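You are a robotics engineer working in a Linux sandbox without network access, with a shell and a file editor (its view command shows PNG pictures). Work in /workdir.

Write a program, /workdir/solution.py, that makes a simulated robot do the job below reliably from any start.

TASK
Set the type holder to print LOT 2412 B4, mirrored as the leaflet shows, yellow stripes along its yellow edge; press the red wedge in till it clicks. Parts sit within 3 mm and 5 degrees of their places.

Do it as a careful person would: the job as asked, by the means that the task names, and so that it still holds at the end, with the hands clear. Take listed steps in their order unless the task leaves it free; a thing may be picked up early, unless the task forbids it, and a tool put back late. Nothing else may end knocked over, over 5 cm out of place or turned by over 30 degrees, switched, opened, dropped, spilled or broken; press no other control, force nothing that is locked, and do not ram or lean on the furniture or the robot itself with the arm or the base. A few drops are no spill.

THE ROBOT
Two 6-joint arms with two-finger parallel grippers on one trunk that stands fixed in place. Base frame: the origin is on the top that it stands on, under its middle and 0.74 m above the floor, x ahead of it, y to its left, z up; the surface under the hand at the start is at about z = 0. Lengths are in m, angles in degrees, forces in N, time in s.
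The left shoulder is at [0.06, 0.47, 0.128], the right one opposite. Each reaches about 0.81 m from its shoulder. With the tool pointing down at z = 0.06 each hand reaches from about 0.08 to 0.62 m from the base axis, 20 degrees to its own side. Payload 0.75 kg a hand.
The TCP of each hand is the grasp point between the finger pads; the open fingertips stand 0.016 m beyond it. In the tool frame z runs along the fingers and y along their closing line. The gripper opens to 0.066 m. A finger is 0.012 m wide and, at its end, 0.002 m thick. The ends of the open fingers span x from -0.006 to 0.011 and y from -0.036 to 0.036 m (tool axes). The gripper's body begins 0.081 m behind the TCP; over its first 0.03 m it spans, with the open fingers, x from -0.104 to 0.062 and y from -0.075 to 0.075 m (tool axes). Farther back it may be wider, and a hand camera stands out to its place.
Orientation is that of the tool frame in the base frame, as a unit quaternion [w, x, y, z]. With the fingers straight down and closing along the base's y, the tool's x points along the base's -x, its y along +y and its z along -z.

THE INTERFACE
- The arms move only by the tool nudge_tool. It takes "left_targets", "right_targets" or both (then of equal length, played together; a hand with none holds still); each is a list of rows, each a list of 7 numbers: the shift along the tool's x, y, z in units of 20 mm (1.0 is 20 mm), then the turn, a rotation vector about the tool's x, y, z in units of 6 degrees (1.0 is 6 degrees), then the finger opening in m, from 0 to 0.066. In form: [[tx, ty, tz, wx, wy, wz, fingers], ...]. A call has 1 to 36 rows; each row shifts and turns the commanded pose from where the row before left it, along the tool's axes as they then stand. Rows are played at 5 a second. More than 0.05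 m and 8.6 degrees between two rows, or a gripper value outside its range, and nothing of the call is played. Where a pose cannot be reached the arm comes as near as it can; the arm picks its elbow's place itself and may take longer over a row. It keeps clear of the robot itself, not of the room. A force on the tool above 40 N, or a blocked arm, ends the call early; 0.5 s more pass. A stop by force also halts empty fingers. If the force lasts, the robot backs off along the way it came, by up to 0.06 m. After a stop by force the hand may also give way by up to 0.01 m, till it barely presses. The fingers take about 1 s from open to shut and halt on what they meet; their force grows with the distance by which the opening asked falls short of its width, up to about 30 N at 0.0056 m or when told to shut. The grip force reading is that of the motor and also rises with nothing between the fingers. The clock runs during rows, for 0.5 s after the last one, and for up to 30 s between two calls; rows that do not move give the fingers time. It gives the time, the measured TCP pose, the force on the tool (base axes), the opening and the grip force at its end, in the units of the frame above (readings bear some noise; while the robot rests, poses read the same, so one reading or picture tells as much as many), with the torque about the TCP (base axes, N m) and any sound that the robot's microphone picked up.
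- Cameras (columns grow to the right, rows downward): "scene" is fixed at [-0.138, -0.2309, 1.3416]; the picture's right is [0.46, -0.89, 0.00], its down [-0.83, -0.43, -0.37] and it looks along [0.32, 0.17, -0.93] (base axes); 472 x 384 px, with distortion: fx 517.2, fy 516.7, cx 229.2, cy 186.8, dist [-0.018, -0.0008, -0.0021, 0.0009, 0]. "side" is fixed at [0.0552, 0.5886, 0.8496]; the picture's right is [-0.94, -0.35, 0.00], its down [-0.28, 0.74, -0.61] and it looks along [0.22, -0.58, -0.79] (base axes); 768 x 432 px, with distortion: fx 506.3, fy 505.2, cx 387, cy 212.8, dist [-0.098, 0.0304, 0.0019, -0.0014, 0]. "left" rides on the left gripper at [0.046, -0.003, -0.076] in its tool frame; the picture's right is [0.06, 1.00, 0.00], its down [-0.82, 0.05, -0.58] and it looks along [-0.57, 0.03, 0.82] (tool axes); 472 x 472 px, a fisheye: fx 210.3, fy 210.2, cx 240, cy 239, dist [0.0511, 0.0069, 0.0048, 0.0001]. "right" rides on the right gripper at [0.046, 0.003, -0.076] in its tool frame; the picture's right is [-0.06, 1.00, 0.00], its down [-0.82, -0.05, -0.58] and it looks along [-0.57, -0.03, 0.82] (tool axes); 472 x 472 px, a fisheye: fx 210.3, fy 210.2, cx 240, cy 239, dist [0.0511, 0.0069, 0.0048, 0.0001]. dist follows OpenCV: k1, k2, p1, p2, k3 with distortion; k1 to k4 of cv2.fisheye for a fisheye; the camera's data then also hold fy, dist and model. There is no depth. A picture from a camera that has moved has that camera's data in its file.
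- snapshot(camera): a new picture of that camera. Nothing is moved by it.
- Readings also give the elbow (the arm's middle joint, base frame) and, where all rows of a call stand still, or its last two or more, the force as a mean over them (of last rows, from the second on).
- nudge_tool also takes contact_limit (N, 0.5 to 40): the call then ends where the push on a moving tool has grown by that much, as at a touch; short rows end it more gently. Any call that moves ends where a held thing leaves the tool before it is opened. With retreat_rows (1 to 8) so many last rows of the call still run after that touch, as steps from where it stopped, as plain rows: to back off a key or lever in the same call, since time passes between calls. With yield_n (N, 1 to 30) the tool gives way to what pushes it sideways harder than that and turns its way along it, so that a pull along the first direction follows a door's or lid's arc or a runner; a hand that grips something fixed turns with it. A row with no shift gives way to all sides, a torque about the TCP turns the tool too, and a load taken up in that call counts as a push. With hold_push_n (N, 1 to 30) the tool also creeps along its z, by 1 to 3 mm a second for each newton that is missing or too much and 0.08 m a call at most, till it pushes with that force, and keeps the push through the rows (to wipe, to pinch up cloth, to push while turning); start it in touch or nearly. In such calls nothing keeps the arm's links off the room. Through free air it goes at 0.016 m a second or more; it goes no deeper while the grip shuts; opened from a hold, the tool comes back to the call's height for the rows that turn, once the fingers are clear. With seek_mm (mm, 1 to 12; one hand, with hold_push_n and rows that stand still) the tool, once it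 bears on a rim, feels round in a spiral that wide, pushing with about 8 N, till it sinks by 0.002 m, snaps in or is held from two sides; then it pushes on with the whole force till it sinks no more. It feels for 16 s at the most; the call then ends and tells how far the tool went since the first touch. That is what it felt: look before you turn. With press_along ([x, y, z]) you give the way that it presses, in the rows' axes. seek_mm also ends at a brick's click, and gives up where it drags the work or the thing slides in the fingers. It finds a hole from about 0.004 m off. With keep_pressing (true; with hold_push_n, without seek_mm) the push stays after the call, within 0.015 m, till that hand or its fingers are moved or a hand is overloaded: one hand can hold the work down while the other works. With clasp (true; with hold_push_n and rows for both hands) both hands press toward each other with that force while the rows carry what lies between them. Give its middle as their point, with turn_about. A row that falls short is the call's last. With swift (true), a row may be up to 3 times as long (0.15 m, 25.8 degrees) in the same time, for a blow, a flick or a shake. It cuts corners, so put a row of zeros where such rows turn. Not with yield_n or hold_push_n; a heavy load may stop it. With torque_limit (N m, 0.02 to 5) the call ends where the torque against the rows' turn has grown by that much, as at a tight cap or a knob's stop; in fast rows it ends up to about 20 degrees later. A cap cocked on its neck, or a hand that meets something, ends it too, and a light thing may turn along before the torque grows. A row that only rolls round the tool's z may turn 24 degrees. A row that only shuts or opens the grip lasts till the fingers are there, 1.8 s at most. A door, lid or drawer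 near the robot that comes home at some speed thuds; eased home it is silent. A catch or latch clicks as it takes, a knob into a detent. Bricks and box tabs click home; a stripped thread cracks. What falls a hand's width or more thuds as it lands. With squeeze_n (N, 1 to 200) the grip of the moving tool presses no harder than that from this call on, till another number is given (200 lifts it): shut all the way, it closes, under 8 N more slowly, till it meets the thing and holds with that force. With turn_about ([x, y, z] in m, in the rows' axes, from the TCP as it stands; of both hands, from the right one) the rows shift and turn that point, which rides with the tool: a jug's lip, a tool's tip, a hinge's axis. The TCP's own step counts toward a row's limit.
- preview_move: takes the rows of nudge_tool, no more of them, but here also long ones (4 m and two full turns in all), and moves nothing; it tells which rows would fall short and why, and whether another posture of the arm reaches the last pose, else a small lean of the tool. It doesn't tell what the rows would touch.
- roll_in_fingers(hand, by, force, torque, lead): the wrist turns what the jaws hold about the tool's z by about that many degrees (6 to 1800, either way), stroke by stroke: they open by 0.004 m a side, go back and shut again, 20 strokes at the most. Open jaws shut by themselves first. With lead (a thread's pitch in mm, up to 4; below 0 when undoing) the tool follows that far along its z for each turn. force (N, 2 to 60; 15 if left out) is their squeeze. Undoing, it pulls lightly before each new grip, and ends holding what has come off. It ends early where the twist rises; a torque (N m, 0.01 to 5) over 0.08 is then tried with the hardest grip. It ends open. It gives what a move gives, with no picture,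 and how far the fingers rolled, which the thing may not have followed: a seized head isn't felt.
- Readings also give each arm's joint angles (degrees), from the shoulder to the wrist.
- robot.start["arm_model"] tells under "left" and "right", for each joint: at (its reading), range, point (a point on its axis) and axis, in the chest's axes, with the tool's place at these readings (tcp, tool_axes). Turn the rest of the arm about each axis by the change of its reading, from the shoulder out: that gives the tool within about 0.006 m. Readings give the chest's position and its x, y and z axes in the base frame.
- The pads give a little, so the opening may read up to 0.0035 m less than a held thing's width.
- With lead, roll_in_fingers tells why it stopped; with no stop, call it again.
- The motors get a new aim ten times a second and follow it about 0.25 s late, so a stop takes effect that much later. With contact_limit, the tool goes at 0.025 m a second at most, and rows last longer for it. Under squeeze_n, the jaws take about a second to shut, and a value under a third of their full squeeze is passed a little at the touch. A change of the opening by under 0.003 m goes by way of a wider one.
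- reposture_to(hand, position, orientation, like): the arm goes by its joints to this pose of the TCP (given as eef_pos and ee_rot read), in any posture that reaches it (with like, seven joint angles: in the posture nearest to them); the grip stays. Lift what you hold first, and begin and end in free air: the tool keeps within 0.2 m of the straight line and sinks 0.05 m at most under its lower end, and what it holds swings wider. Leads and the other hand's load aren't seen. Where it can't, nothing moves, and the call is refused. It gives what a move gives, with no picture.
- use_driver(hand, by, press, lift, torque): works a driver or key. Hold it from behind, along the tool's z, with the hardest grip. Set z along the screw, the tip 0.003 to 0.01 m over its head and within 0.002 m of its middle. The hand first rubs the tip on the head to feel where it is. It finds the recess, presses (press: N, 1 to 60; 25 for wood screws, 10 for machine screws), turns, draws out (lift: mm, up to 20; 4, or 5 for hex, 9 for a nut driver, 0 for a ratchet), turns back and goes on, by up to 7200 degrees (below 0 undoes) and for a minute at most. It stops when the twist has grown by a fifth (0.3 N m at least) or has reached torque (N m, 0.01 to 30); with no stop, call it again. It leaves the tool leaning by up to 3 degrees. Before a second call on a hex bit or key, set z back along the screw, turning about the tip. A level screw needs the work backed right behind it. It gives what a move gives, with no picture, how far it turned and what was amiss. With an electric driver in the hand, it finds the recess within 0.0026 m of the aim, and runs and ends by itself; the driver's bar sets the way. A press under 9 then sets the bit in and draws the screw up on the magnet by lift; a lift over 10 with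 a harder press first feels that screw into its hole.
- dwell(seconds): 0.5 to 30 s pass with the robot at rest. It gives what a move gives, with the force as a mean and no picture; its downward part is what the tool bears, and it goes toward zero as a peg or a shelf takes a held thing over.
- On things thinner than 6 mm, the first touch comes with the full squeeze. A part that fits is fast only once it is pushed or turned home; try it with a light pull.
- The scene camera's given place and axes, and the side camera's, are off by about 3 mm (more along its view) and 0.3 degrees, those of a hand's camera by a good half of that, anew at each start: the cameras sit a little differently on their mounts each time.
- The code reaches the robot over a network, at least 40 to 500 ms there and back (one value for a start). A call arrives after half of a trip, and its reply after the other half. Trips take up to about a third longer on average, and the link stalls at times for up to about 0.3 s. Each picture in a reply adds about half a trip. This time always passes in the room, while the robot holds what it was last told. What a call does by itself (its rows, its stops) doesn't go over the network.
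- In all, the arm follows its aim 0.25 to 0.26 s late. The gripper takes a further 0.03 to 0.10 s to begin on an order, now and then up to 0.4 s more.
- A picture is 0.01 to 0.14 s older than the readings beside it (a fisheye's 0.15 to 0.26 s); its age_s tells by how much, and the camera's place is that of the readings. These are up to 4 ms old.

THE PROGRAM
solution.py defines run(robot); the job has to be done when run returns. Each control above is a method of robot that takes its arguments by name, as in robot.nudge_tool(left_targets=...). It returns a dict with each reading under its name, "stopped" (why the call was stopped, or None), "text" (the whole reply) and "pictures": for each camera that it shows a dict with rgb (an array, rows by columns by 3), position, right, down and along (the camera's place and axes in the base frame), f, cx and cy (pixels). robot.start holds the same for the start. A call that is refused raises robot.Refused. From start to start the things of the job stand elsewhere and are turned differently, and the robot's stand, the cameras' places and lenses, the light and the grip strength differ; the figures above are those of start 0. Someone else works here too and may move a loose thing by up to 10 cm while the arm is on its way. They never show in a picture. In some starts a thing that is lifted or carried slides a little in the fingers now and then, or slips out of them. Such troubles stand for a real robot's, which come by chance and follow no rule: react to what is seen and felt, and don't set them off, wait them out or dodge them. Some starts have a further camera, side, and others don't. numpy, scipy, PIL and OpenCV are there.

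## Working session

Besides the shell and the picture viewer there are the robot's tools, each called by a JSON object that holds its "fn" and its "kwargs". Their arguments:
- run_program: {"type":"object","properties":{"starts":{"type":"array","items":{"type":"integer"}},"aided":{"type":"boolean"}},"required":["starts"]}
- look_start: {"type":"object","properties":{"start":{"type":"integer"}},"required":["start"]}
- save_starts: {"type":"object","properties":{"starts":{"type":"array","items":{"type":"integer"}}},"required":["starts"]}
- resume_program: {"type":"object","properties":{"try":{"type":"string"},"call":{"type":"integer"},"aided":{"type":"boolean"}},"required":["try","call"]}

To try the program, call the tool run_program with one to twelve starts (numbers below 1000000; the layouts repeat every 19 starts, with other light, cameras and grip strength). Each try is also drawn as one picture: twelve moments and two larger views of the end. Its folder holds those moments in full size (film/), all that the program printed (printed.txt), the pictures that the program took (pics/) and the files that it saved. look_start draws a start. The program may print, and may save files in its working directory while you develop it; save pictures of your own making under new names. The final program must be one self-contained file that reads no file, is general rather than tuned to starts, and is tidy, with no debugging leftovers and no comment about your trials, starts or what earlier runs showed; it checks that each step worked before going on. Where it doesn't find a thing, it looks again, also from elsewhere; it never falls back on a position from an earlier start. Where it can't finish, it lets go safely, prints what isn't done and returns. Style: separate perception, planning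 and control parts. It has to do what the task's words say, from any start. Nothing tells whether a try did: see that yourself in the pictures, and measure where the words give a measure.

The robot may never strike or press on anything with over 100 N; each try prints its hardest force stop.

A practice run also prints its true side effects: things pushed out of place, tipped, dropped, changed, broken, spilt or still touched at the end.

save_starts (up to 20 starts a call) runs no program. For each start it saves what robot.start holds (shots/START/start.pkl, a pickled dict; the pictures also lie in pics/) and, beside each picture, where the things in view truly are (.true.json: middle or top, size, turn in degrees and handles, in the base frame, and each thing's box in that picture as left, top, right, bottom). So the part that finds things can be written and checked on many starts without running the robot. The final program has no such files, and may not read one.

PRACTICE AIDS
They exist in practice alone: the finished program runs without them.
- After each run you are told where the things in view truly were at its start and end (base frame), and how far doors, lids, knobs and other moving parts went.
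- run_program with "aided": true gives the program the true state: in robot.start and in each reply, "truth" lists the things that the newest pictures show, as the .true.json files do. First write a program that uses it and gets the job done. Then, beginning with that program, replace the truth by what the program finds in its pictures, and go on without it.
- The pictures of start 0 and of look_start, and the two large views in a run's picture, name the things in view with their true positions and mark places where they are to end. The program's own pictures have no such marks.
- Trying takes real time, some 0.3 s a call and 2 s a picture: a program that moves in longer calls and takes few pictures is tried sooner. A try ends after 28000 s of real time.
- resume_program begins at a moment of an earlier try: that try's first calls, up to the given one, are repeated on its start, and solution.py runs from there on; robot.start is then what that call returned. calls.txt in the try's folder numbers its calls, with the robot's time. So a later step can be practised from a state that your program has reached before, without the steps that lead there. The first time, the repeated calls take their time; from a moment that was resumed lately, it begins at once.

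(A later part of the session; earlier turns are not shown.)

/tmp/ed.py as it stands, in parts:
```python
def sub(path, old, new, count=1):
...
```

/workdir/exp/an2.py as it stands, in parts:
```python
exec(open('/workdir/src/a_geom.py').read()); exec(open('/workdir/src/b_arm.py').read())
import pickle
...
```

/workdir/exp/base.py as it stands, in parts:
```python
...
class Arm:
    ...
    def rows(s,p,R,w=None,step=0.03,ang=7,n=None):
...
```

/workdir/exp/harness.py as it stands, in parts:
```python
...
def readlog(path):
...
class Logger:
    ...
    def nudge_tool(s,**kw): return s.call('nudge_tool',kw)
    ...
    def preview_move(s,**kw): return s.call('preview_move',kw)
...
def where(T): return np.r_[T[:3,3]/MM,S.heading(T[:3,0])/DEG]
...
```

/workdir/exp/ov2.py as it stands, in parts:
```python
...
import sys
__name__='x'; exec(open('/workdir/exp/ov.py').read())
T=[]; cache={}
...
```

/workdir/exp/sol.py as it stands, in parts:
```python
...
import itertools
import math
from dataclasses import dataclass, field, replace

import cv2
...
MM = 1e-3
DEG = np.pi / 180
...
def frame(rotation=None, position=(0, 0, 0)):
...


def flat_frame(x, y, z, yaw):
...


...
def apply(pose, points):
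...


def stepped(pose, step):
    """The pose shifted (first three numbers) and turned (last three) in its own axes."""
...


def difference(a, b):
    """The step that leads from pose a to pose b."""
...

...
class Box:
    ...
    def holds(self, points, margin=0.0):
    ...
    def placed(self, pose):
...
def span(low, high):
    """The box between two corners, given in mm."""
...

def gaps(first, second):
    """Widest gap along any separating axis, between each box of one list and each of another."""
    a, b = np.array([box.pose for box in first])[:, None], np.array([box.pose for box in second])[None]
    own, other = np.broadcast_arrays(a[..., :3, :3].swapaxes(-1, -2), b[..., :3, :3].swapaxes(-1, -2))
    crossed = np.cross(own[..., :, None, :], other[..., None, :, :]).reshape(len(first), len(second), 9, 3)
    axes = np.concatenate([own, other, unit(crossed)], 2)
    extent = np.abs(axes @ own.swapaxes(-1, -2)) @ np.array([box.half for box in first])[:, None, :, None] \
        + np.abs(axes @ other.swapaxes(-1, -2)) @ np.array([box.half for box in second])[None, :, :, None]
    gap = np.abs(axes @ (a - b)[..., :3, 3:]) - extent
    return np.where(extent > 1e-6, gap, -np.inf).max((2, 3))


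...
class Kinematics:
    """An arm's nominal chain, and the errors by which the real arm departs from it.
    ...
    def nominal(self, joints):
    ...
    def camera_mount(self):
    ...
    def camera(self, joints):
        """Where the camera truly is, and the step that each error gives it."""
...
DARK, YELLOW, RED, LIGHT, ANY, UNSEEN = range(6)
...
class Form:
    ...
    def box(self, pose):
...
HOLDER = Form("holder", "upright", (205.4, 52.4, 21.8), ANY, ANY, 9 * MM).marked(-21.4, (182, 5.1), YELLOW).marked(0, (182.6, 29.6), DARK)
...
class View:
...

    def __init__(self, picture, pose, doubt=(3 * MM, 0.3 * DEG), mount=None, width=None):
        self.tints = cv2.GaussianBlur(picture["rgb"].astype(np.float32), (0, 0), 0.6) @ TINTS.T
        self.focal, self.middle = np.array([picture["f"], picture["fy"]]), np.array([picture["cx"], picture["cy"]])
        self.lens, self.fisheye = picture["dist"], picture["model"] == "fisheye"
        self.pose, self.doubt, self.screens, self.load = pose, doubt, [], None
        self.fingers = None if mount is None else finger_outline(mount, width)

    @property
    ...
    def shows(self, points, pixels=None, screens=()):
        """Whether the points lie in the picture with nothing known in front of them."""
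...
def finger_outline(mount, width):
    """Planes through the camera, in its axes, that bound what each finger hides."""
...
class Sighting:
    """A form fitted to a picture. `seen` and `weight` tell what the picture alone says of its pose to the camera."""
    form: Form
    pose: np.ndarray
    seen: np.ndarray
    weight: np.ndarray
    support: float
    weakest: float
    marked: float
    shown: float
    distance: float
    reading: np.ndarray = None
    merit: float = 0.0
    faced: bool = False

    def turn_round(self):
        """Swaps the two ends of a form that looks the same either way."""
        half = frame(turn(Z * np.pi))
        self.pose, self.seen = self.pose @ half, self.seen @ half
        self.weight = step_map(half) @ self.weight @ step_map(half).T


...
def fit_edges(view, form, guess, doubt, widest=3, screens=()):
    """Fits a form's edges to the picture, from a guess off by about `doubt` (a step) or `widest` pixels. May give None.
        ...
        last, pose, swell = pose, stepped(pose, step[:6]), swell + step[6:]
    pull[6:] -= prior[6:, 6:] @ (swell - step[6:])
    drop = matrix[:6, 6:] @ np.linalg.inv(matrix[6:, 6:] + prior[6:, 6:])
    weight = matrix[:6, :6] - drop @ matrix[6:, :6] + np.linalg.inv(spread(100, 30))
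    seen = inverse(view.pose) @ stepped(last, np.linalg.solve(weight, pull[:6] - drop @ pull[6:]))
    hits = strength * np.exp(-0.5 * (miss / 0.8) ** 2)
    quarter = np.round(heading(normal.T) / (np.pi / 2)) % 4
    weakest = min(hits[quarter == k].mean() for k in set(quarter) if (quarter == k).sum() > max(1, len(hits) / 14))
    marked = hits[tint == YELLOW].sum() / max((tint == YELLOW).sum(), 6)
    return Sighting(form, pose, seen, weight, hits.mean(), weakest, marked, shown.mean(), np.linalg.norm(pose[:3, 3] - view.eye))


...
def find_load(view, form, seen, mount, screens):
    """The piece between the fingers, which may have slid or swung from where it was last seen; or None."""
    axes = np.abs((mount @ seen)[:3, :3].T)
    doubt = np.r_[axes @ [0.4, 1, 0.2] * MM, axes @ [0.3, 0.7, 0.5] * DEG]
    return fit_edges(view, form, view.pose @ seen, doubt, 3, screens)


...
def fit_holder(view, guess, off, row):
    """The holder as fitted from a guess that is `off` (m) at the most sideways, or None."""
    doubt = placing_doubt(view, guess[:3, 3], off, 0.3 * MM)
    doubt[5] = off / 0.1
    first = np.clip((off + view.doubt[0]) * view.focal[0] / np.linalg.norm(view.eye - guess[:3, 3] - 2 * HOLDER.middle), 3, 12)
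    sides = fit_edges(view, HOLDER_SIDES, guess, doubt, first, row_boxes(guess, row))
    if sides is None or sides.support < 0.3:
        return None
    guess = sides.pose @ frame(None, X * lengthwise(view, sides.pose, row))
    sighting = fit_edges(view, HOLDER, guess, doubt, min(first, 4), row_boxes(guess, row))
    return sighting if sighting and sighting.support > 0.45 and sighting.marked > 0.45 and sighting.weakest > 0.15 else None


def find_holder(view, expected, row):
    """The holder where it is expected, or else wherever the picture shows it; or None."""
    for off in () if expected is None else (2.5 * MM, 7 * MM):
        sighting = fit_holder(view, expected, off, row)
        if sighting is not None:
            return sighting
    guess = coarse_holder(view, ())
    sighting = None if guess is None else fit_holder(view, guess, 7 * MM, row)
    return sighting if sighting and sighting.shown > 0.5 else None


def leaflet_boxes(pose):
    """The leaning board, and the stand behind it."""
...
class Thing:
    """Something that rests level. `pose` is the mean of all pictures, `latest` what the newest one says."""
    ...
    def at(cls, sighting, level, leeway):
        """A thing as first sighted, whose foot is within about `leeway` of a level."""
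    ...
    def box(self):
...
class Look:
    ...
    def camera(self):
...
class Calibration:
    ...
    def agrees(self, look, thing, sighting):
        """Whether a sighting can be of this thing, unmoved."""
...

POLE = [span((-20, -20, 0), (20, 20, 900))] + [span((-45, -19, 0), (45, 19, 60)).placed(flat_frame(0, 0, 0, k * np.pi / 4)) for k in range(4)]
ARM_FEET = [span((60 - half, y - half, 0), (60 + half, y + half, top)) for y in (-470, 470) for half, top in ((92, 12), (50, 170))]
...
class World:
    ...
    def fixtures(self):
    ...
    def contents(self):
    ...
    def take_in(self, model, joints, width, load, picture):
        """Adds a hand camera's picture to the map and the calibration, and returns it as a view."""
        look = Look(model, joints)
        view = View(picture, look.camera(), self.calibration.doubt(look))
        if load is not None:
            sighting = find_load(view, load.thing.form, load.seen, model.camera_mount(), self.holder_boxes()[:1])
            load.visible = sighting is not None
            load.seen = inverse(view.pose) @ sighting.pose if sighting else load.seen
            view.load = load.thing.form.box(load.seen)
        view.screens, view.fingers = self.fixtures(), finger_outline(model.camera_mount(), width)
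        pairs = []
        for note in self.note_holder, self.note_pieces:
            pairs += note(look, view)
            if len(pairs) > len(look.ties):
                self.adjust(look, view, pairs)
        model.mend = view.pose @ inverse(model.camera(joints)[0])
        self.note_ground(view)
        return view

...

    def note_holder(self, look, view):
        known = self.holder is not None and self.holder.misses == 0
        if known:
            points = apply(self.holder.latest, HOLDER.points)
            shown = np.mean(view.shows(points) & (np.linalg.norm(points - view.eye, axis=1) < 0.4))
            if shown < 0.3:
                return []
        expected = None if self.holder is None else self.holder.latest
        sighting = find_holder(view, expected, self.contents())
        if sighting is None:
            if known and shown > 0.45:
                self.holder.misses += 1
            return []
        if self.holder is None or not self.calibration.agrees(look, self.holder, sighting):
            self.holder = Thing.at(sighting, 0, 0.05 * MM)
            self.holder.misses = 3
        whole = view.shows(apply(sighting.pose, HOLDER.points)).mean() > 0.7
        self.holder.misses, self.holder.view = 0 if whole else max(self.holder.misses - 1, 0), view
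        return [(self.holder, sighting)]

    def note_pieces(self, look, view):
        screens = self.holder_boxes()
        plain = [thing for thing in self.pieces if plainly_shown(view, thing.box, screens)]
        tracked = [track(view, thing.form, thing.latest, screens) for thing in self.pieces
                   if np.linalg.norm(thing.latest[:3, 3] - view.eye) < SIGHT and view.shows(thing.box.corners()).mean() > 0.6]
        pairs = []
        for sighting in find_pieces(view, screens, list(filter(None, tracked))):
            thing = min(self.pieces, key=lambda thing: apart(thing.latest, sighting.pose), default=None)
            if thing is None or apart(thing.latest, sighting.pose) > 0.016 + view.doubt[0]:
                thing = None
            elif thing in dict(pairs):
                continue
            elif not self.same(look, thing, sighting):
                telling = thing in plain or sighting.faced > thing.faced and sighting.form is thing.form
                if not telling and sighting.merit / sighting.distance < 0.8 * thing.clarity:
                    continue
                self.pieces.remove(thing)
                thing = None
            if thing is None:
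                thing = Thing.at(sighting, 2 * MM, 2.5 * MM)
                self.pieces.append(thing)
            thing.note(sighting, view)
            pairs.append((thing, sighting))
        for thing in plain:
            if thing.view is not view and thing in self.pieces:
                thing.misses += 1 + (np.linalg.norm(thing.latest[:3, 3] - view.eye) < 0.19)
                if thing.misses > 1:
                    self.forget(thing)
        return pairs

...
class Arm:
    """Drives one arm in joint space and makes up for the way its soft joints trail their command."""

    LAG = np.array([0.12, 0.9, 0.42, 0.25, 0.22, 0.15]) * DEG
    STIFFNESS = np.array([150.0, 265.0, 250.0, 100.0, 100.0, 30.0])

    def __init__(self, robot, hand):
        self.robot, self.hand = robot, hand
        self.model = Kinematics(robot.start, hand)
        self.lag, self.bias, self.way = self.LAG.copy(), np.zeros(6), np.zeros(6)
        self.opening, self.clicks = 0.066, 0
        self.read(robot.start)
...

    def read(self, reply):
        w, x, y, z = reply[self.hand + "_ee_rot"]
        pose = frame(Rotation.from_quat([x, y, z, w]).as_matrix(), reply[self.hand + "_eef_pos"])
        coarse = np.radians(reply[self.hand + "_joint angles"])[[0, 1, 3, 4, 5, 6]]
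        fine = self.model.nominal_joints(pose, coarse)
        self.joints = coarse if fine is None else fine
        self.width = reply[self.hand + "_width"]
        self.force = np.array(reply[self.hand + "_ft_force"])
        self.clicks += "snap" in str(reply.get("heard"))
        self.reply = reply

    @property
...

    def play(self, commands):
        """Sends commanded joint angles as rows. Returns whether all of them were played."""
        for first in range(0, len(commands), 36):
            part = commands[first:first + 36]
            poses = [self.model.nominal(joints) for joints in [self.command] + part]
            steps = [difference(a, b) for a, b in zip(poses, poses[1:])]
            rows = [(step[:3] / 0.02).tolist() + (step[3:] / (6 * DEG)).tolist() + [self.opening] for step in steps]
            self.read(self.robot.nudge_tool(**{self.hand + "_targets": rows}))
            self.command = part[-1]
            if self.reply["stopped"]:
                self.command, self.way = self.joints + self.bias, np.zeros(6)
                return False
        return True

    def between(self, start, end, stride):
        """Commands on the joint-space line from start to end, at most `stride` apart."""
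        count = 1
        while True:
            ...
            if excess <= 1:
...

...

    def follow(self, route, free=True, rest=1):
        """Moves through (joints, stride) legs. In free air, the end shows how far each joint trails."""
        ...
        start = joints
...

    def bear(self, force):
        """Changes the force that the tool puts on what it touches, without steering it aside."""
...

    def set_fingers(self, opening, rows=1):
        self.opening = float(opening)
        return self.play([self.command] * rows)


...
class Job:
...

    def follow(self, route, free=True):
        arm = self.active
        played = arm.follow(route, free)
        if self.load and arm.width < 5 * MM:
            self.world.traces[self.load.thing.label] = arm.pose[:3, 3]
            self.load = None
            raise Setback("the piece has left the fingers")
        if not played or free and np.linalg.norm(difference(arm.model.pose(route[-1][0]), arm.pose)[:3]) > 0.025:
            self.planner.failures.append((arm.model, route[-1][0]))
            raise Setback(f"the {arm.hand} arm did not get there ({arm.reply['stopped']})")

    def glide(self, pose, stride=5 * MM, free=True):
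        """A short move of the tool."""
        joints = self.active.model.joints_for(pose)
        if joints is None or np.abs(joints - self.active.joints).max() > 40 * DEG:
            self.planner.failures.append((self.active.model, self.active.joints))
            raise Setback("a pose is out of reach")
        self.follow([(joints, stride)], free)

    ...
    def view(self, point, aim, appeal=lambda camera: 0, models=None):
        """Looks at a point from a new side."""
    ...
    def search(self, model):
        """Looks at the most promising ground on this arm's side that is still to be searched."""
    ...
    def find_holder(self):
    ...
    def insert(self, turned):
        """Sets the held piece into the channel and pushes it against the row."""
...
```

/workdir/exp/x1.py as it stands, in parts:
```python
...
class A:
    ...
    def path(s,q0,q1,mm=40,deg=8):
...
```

```bash
cd /workdir && python3 - <<'E'
import sys; sys.path.insert(0,'exp')
import harness as H, numpy as np
S=H.S
log=H.readlog('runs/014_start37/log.pkl')
m=S.Kinematics(log[0][2],'left')
def P(r):
    w,x,y,z=r['left_ee_rot']; return S.frame(S.Rotation.from_quat([x,y,z,w]).as_matrix(),r['left_eef_pos'])
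C=P(log[0][2])
for i,(n,kw,r) in enumerate(log):
    if n=='nudge_tool' and 'left_targets' in kw:
        for row in kw['left_targets']: C=S.stepped(C,np.r_[np.array(row[:3])*.02,np.array(row[3:6])*6*S.DEG])
        if i>318: print(i,len(kw['left_targets']),'cmd',C[:3,3]*1000,'meas',P(r)[:3,3]*1000,'rot',S.difference(C,P(r))[3:]/S.DEG,r['left_ft_force'],[l for l in r['text'].split('\n') if not l.startswith(('t:','left_','right_','chest'))])
E
sed -n '/\[327 /,$p' runs/014_start37/trace.txt | cut -c1-200
```

```text
320 4 cmd [274.8 72.6 36.5] meas [276.3 69.9 45.9] rot [0.5 0.3 -0.2] [0.4, 0.3, 1.1] ["left joints allow a turn about the tool's z of: [320.0, -20.0]"]
321 5 cmd [276.8 73.0 30.8] meas [277.5 69.2 41.5] rot [0.6 0.7 -0.2] [0.2, -1.0, 0.8] ["left joints allow a turn about the tool's z of: [320.0, -20.0]"]
322 3 cmd [279.1 68.7 33.3] meas [277.5 68.7 39.3] rot [0.2 0.0 -0.1] [-3.3, 4.2, 0.7] ["left joints allow a turn about the tool's z of: [320.0, -20.0]"]
323 7 cmd [276.4 62.6 33.3] meas [277.2 64.5 38.8] rot [0.2 -0.2 -0.3] [-3.5, 5.8, -0.1] ["left joints allow a turn about the tool's z of: [320.0, -20.0]"]
325 1 cmd [276.4 62.6 33.3] meas [277.2 63.8 38.6] rot [0.3 -0.1 -0.1] [1.4, -2.7, 0.3] ["left joints allow a turn about the tool's z of: [320.0, -20.0]"]
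326 6 cmd [278.2 60.9 97.0] meas [277.3 63.3 83.9] rot [-0.7 -1.6 -0.1] [0.1, 0.6, -2.4] ["left joints allow a turn about the tool's z of: [320.0, -20.0]"]
328 26 cmd [82.4 345.8 83.8] meas [84.3 340.5 85.2] rot [-0.8 0.1 -1.4] [0.4, -4.1, -0.8] ["left joints allow a turn about the tool's z of: [0.0, -100.0]"]
329 7 cmd [79.4 350.2 43.8] meas [83.9 341.1 84.8] rot [-2.8 -2.0 -2.6] [0.4, -2.3, 2.0] ["left hand out of reach, approached as far as the arm can: row 2 (row 2: the arm would meet the robot's body; short by 0.007 m and 0.0 degrees)", "left joints allow a turn about the tool's z of: [0.0, -100.0]"]
330 4 cmd [77.4 347.6 44.8] meas [84.7 340.9 83.5] rot [-2.5 -1.9 -3.1] [4.1, 0.5, -2.9] ["left joints allow a turn about the tool's z of: [0.0, -110.0]"]
331 7 cmd [73.0 357.6 8.2] meas [84.8 340.8 83.7] rot [-3.7 -2.0 -3.1] [4.9, -0.3, -1.3] ["left hand out of reach, approached as far as the arm can: row 1 (row 1: the arm would meet the robot's body; short by 0.005 m and 0.0 degrees)", "left joints allow a turn about the tool's z of: [0.0, -100.0]"]
332 4 cmd [70.0 353.4 15.4] meas [78.3 336.5 90.4] rot [-3.7 -1.3 -2.2] [-0.7, -2.8, -0.2] ["left joints allow a turn about the tool's z of: [160.0, -180.0]"]
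333 8 cmd [73.3 372.0 -26.4] meas [80.1 338.3 87.3] rot [-4.2 -4.8 -3.3] [-0.5, -0.5, 2.1] ["left hand out of reach, approached as far as the arm can: row 2 (row 2: the arm would meet the robot's body; short by 0.006 m and 0.0 degrees)", "left joints allow a turn about the tool's z of: [0.0, -90.0]"]
334 5 cmd [74.0 372.1 -28.1] meas [83.6 339.8 84.7] rot [-2.9 -8.5 -4.6] [2.8, 1.0, -1.2] ["left hand out of reach, approached as far as the arm can: row 4 (row 4: the arm would meet the robot's body; short by 0.002 m and 4.0 degrees)", "left joints allow a turn about the tool's z of: [0.0, -110.0]"]
335 7 cmd [69.0 393.4 -64.6] meas [83.6 339.7 84.7] rot [-4.3 -13.5 -4.5] [3.1, 1.5, -1.0] ["left hand out of reach, approached as far as the arm can: row 1 (row 1: the arm would meet the robot's body; short by 0.01 m and 1.0 degrees)", "left joints allow a turn about the tool's z of: [0.0, -110.0]"]
[327 704s] look#95 check_ l [276 65 85] d=0.4/0.13 7 H[271.4 25.1 -0.0 -94.8]
[327 704s]    row ??+++++++ [0.0 0.0 0.0 0.0 -0.5 -0.5 -0.5 0.0 0.0]
[327 704s] == advance 9 [0.0 0.0 0.0 0.0 -0.5 -0.5 -0.5 0.0 0.0] real 1038s cpu 105s
[327 704s] pick B [80.1 353.7 2.3 68.1] left lean 24 open 42 cost 2.5 -> slot
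[329 712s] PRINT Trying again: the left arm did not get there (None)
[329 712s] == advance 9 [0.0 0.0 0.0 0.0 -0.5 -0.5 -0.5 0.0 0.0] real 1048s cpu 105s
[329 712s] pick B [80.1 353.7 2.3 68.1] left lean 34 open 42 cost 3.1 -> [180.0 80.0 0.0 180.0] tilt 0
[331 715s] PRINT Trying again: the left arm did not get there (None)
[331 715s] == advance 9 [0.0 0.0 0.0 0.0 -0.5 -0.5 -0.5 0.0 0.0] real 1052s cpu 106s
[331 715s] pick B [80.1 353.7 2.3 68.1] left lean 24 open 42 cost 6.5 -> slot
[333 719s] PRINT Trying again: the left arm did not get there (None)
[333 719s] == advance 9 [0.0 0.0 0.0 0.0 -0.5 -0.5 -0.5 0.0 0.0] real 1057s cpu 106s
[333 719s] pick B [80.1 353.7 2.3 68.1] left lean 44 open 42 cost 5.0 -> [180.0 80.0 0.0 -30.0] tilt 0
[335 722s] PRINT Trying again: the left arm did not get there (None)
[335 722s] PRINT STOP maxset
[335 722s] PRINT end real 1061s cpu 107s pics 95
```

```bash
cd /workdir && python3 - <<'E'
import sys,glob,re,collections; sys.path.insert(0,'exp')
import harness as H, numpy as np
c=collections.Counter(); ex={}
for f in sorted(glob.glob('runs/01[0-4]*/log.pkl')):
    for i,(n,kw,r) in enumerate(H.readlog(f)):
        if n=='nudge_tool':
            for l in r['text'].split('\n'):
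                if l and not l.startswith(('t:','left_','right_','chest')):
                    k=re.sub(r'[-\d.]+','N',l); c[k]+=1; ex.setdefault(k,[]).append((f[5:16],i))
for k,v in c.most_common(): print(v,k[:200],ex[k][:6])
E
```

```text
2284 left joints allow a turn about the tool's z of: [N, N] [('010_start0/', 2), ('010_start0/', 4), ('010_start0/', 6), ('010_start0/', 8), ('010_start0/', 10), ('010_start0/', 12)]
1748 right joints allow a turn about the tool's z of: [N, N] [('010_start0/', 1), ('010_start0/', 33), ('010_start0/', 35), ('010_start0/', 37), ('010_start0/', 39), ('010_start0/', 40)]
10 heard: snap [('011_start0/', 361), ('011_start3/', 367), ('011_start5/', 508), ('014_start20', 483), ('014_start21', 406), ('014_start26', 426)]
5 left hand out of reach, approached as far as the arm can: row N (row N: the arm would meet the robot's body; short by N m and N degrees) [('014_start37', 329), ('014_start37', 331), ('014_start37', 333), ('014_start37', 334), ('014_start37', 335)]
1 heard: pop [('014_start33', 407)]
```

```bash
cd /workdir && cp -r src src_bak2 && cat > /tmp/e1.py <<'E'
import sys; sys.path.insert(0,'/workdir/exp')
from ed import *
sub('a_geom.py','import math\n','import math\nimport re\n')
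sub('a_geom.py','''def gaps(first, second):''','''def column(x, y, radius, top):
    """Boxes that together fill an upright eight-sided column, given in mm."""
    slab = span((-radius, -0.42 * radius, 0), (radius, 0.42 * radius, top))
    return [slab.placed(flat_frame(x * MM, y * MM, 0, k * np.pi / 4)) for k in range(4)]


def gaps(first, second):''')

# ---- arm
between('i_arm.py','    LAG = np','    def read(self','''    LAG = np.array([0.13, 1.0, 0.4, 0.11, 0.2, 0.14]) * DEG
    STIFFNESS = np.array([150.0, 265.0, 250.0, 100.0, 100.0, 30.0])

    def __init__(self, robot, hand, sounds):
        self.robot, self.hand, self.sounds = robot, hand, sounds
        self.model = Kinematics(robot.start, hand)
        self.bias, self.way, self.opening = np.zeros(6), np.zeros(6), 0.066
        self.read(robot.start)
        self.command = self.joints.copy()

''')
sub('i_arm.py','''        self.clicks += "snap" in str(reply.get("heard"))
        self.reply = reply
''','''        self.sounds += re.findall("snap|pop", str(reply.get("heard")))
        self.stopped = reply.get("stopped") or "out of reach" * ("out of reach" in reply.get("text", ""))
''')
between('i_arm.py','    def play(self','    def between(','''    def rows(self, commands):
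        """The argument that takes the command through these joint angles."""
        poses = [self.model.nominal(joints) for joints in [self.command] + commands]
        steps = [difference(a, b) for a, b in zip(poses, poses[1:])]
        return {self.hand + "_targets": [(step[:3] / 0.02).tolist() + (step[3:] / (6 * DEG)).tolist() + [self.opening] for step in steps]}

    def play(self, commands):
        """Sends commanded joint angles. Returns whether all of them were played."""
        for first in range(0, len(commands), 36):
            part = commands[first:first + 36]
            self.read(self.robot.nudge_tool(**self.rows(part)))
            self.command = part[-1]
            if self.stopped:
                self.command, self.way = self.joints + self.bias, np.zeros(6)
                return False
        return True

    def permits(self, stops):
        """Whether the robot, which keeps its own distance from itself, would reach the last two of these joint angles."""
        commands = [self.command]
        for stop in stops:
            count = min(int(np.abs(stop - commands[-1]).max() / (14 * DEG)) + 1, 36 // len(stops))
            commands += list(np.linspace(commands[-1], stop, count + 1)[1:])
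        try:
            text = self.robot.preview_move(**self.rows(commands[1:]))["text"]
        except self.robot.Refused:
            return True
        short = re.search(r"fall short: row ([\\d, ]+)", text)
        return short is None or max(map(int, re.findall(r"\\d+", short.group(1)))) < len(commands) - 1 - count

''')
between('i_arm.py','    def follow(self','    def bear(','''    def follow(self, route, free=True):
        """Moves through (joints, stride) legs. In free air, the end shows the standing offset of each joint."""
        commands, command, joints = [], self.command, self.joints
        for goal, stride in route:
            way = np.where(np.abs(goal - joints) > 0.06 * DEG, np.sign(goal - joints), 0)
            taken_up = command + np.abs(way) * (way - self.way) * self.LAG
            end = np.where(way != 0, goal + self.bias + way * self.LAG, command)
            if np.abs(taken_up - command).max() > 0.1 * DEG:
                commands += self.between(command, taken_up, 0.045)
            commands += self.between(taken_up, end, stride)
            command, joints, self.way = end, goal, np.where(way != 0, way, self.way)
        if not self.play(commands + [command]):
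            return False
        if free:
            self.bias = np.where(way != 0, command - self.joints - way * self.LAG, self.bias)
        return True

''')
sub('i_arm.py','''    def set_fingers(self, opening, rows=1):
        self.opening = float(opening)
        return self.play([self.command] * rows)''','''    def set_fingers(self, opening):
        self.opening = float(opening)
        return self.play([self.command])''')

# ---- load and holder
sub('e_find.py','''    axes = np.abs((mount @ seen)[:3, :3].T)
    doubt = np.r_[axes @ [0.4, 1, 0.2] * MM, axes @ [0.3, 0.7, 0.5] * DEG]
    return fit_edges(view, form, view.pose @ seen, doubt, 3, screens)''','''    axes, downward = np.abs((mount @ seen)[:3, :3].T), (view.pose @ seen)[2, :3] ** 2
    doubt = np.r_[(axes @ [0.3, 1, 0.25] + 2.5 * downward) * MM, axes @ [0.3, 0.7, 0.5] * DEG]
    return fit_edges(view, form, view.pose @ seen, doubt, 6, screens)''')
sub('d_sight.py','''    marked = hits[tint == YELLOW].sum() / max((tint == YELLOW).sum(), 6)
''','''    marked = hits[tint == YELLOW].mean() > 0.45 if (tint == YELLOW).sum() > 5 else None
''')
sub('d_sight.py','''    """A form fitted to a picture. `seen` and `weight` tell what the picture alone says of its pose to the camera."""''',
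'''    """A form fitted to a picture. `seen` and `weight` tell what the picture alone says of its pose to the camera.

    `marked` tells whether the yellow marking was found, and is None where it is out of sight.
    """''')
sub('d_sight.py','    marked: float\n','    marked: bool\n')
sub('e_find.py','''    return sighting if sighting and sighting.support > 0.45 and sighting.marked > 0.45 and sighting.weakest > 0.15 else None''',
'''    return sighting if sighting and sighting.support > 0.4 and sighting.marked in (True, None) and sighting.weakest > 0.15 else None''')
sub('e_find.py','''    return sighting if sighting and sighting.shown > 0.5 else None


def leaflet''','''    return sighting if sighting and sighting.marked and sighting.support > 0.45 and sighting.shown > 0.5 else None


def leaflet''')
between('g_world.py','    def note_holder(','    def note_pieces(','''    def note_holder(self, look, view):
        holder, shown = self.holder, 0
        if holder is not None and holder.misses == 0:
            points = apply(holder.latest, HOLDER.points)
            shown = np.mean(view.shows(points) & (np.linalg.norm(points - view.eye, axis=1) < 0.4))
            if shown < 0.15:
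                return []
        sighting = find_holder(view, holder and holder.latest, self.contents())
        if sighting is None or holder is None or not self.calibration.agrees(look, holder, sighting):
            if sighting is None or not sighting.marked or sighting.shown < 0.3:
                if shown > 0.45:
                    holder.misses += 1
                return []
            self.holder = holder = Thing.at(sighting, 0, 0.05 * MM)
            holder.misses = 3
        whole = view.shows(apply(sighting.pose, HOLDER.points)).mean() > 0.7
        holder.misses, holder.view = 0 if whole else max(holder.misses - 1, 0), view
        return [(holder, sighting)]

''')

# ---- fixtures
between('g_world.py','POLE = [','WALL = ','''POLE = [span((-20, -20, 0), (20, 20, 900))] + column(0, 0, 45, 60)
ARM_FEET = [box for y in (-470, 470) for box in column(60, y, 98, 20) + [span((8, y - 52, 0), (112, y + 52, 170))]]
''')
sub('g_world.py','''        view.screens, view.fingers = self.fixtures(), finger_outline(model.camera_mount(), width)
''','''        view.screens = [box for box in self.fixtures() if box.holds(view.eye, 0.4)]
        view.fingers = finger_outline(model.camera_mount(), width)
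''')
sub('d_sight.py','''    def __init__(self, picture, pose, doubt=(3 * MM, 0.3 * DEG), mount=None, width=None):''','''    def __init__(self, picture, pose, doubt=(3 * MM, 0.3 * DEG)):''')
sub('d_sight.py','''        self.pose, self.doubt, self.screens, self.load = pose, doubt, [], None
        self.fingers = None if mount is None else finger_outline(mount, width)
''','''        self.pose, self.doubt, self.screens, self.fingers, self.load = pose, doubt, [], None, None
''')
E
python3 /tmp/e1.py && grep -n "View(" exp/*.py | grep -v "^exp/sol.py" | cut -c1-170; cat exp/ov.py exp/ov2.py
```

```text
exp/h0.py:14:    s=pickle.load(open(f'shots/{i}/start.pkl','rb')); p=s['pictures']['scene']; v=View(p,camera_frame(p))
exp/mkset.py:27:            m=arms[d['hand']].model; lk=Look(m,d['q']); v=View(d['pic'],lk.camera(),(2*MM,.3*DEG),m.camera_mount(),d['w']); v.screens=w.fixtures(); LK.app
exp/ov.py:4:    view=View(L['pic'],L['pose'],L['doubt'],L['mount'],L['width']); view.screens=leaflet_boxes(L['leaflet'])+POLE
exp/t1.py:6:    v=View(d['pic'],d['T'],(1*MM,.2*DEG),d['M'],d['w']); H=[tpose(t) for t in d['truth'] if 'holder' in t['name']]; sc=holder_boxes(H[0] if H else H0)+[span((
exp/t10.py:5:    sv=View(s['pictures']['scene'],camera_frame(s['pictures']['scene'])); LF[i]=find_leaflet([sv],flat_frame(.47,0,0,-90*DEG),.12,(37,9))[1]
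exp/t10.py:7:        p=s['pictures'][h]; C=camera_frame(p); v=View(p,C,(8*MM,3*DEG),inverse(quatpose(s,h))@C,.066); v.screens=leaflet_boxes(LF[i]@frame(None,(0,-.02,0)))
exp/t11.py:7:    v=View(d['pic'],d['T'],(1*MM,.25*DEG),d['M'],d['w']); v.screens=leaflet_boxes(S['leaflet']@frame(None,-8*MM*Y))+POLE+ARM_FEET+[WALL]
exp/t13.py:10:    view=View(L['pic'],L['pose'],L['doubt'],L['mount'],L['width']); form=[f for f in FORMS[L['load'][1]] if f.rest==L['load'][2]][0]
exp/t14.py:17:        view=View(L['pic'],L['pose'],L['doubt'],L['mount'],L['width']); form=[f for f in FORMS[L['load'][1]] if f.rest==L['load'][2]][0]
exp/t2.py:6:    v=View(d['pic'],d['T'],(1*MM,.2*DEG),d['M'],d['w']); sc=holder_boxes(H0)+[span((440,-330,0),(700,150,30))]
exp/t20.py:10:        v=View(d['pic'],d['T'],(1*MM,.25*DEG),d['M'],d['w']); v.screens=leaflet_boxes(S['leaflet']@frame(None,-8*MM*Y))+POLE
exp/t3.py:6:    v=View(d['pic'],d['T'],(1*MM,.2*DEG),d['M'],d['w']); sc=holder_boxes(H0)+[span((440,-330,0),(700,150,30))]
exp/t4.py:6:    v=View(d['pic'],d['T'],(1*MM,.2*DEG),d['M'],d['w']); sc=holder_boxes(H0)+[span((440,-330,0),(700,150,30))]
exp/t5.py:6:        p=s['pictures'][h]; C=camera_frame(p); v=View(p,C,(8*MM,3*DEG),inverse(quatpose(s,h))@C,.066)
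exp/t6.py:10:        p=s['pictures'][h]; v=View(p,camera_frame(p)); a=35*DEG
exp/t7.py:8:    V=[View(s['pictures'][h],camera_frame(s['pictures'][h])) for h in('scene','side')]
exp/t8.py:11:        s=pickle.load(open(f'shots/{i}/start.pkl','rb')); V=[View(s['pictures'][h],camera_frame(s['pictures'][h])) for h in('scene','side')]
exp/t9.py:5:    sv=View(s['pictures']['scene'],camera_frame(s['pictures']['scene'])); LF[i]=find_leaflet([sv],flat_frame(.47,0,0,-90*DEG),.12,(37,9))[1]
exp/t9.py:7:        p=s['pictures'][h]; C=camera_frame(p); v=View(p,C,(8*MM,3*DEG),inverse(quatpose(s,h))@C,.066); v.screens=leaflet_boxes(LF[i]@frame(None,(0,-.02,0)))
# overlay of the believed holder and pieces: ov.py RUN looks...
exec(open('/workdir/exp/dev.py').read())
def mkview(L):
    view=View(L['pic'],L['pose'],L['doubt'],L['mount'],L['width']); view.screens=leaflet_boxes(L['leaflet'])+POLE
    if L['load']: view.load=formof(L['load'][1],L['load'][2]).box(L['load'][4])
    return view
def formof(kind,rest): return [f for f in FORMS[kind] if f.rest==rest][0]
def rowboxes(L): return lambda H:[upright_form(l).box(H@frame(None,(x,0,FLOOR))) for l,x in zip(ROW,L['row'])]
def over(L,items,k=1.4,rows=(0,400),text=''):
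    view=mkview(L); im=cv2.resize(L['pic']['rgb'][rows[0]:rows[1],:,::-1],None,fx=k,fy=k,interpolation=cv2.INTER_CUBIC)
    for form,P,col,scr in items:
        i,_=form.edges_from(apply(inverse(P),view.eye)); X_=apply(P,form.points[i]); ok=view.shows(X_,None,scr); uv=(view.pixels(X_)[ok]-(0,rows[0])+.5)*k-.5
        for u in uv: cv2.circle(im,tuple((u*8).astype(int)),8,col,-1,cv2.LINE_AA,3)
    cv2.putText(im,f"{L['n']}{L['hand'][0]} {text}",(3,20),0,.6,(0,255,0),2)
    return im
if __name__=='__main__':
    LL=pickle.load(open(f'/workdir/exp/looks_{sys.argv[1]}.pkl','rb')); T=[]
    for i in map(int,sys.argv[2:]):
        L=LL[i-1]; T.append(over(L,[(HOLDER,L['holder'],(255,0,255),rowboxes(L)(L['holder']))]+[(formof(k,r),P,(0,255,0) if s else (0,0,255),()) for l,k,r,P,s in L['pieces']]))
    sheet(T,2)
# overlay from several runs: ov2.py 20:63 33:116 ...
import sys
__name__='x'; exec(open('/workdir/exp/ov.py').read())
T=[]; cache={}
for a in sys.argv[1:]:
    r,i=a.split(':'); r=r if '_' in r else '014_start'+r
    if r not in cache: cache={r:pickle.load(open(f'/workdir/exp/looks_{r}.pkl','rb'))}
    L=cache[r][int(i)-1]
    T.append(over(L,([(HOLDER,L['holder'],(255,0,255),rowboxes(L)(L['holder']))] if L['holder'] is not None else [])+[(formof(k,r_),P,(0,255,0) if s else (0,0,255),()) for l,k,r_,P,s in L['pieces']],k=1.25 if len(sys.argv)>5 else 1.6,text=a))
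sheet(T,3 if len(T)>4 else 2)
```

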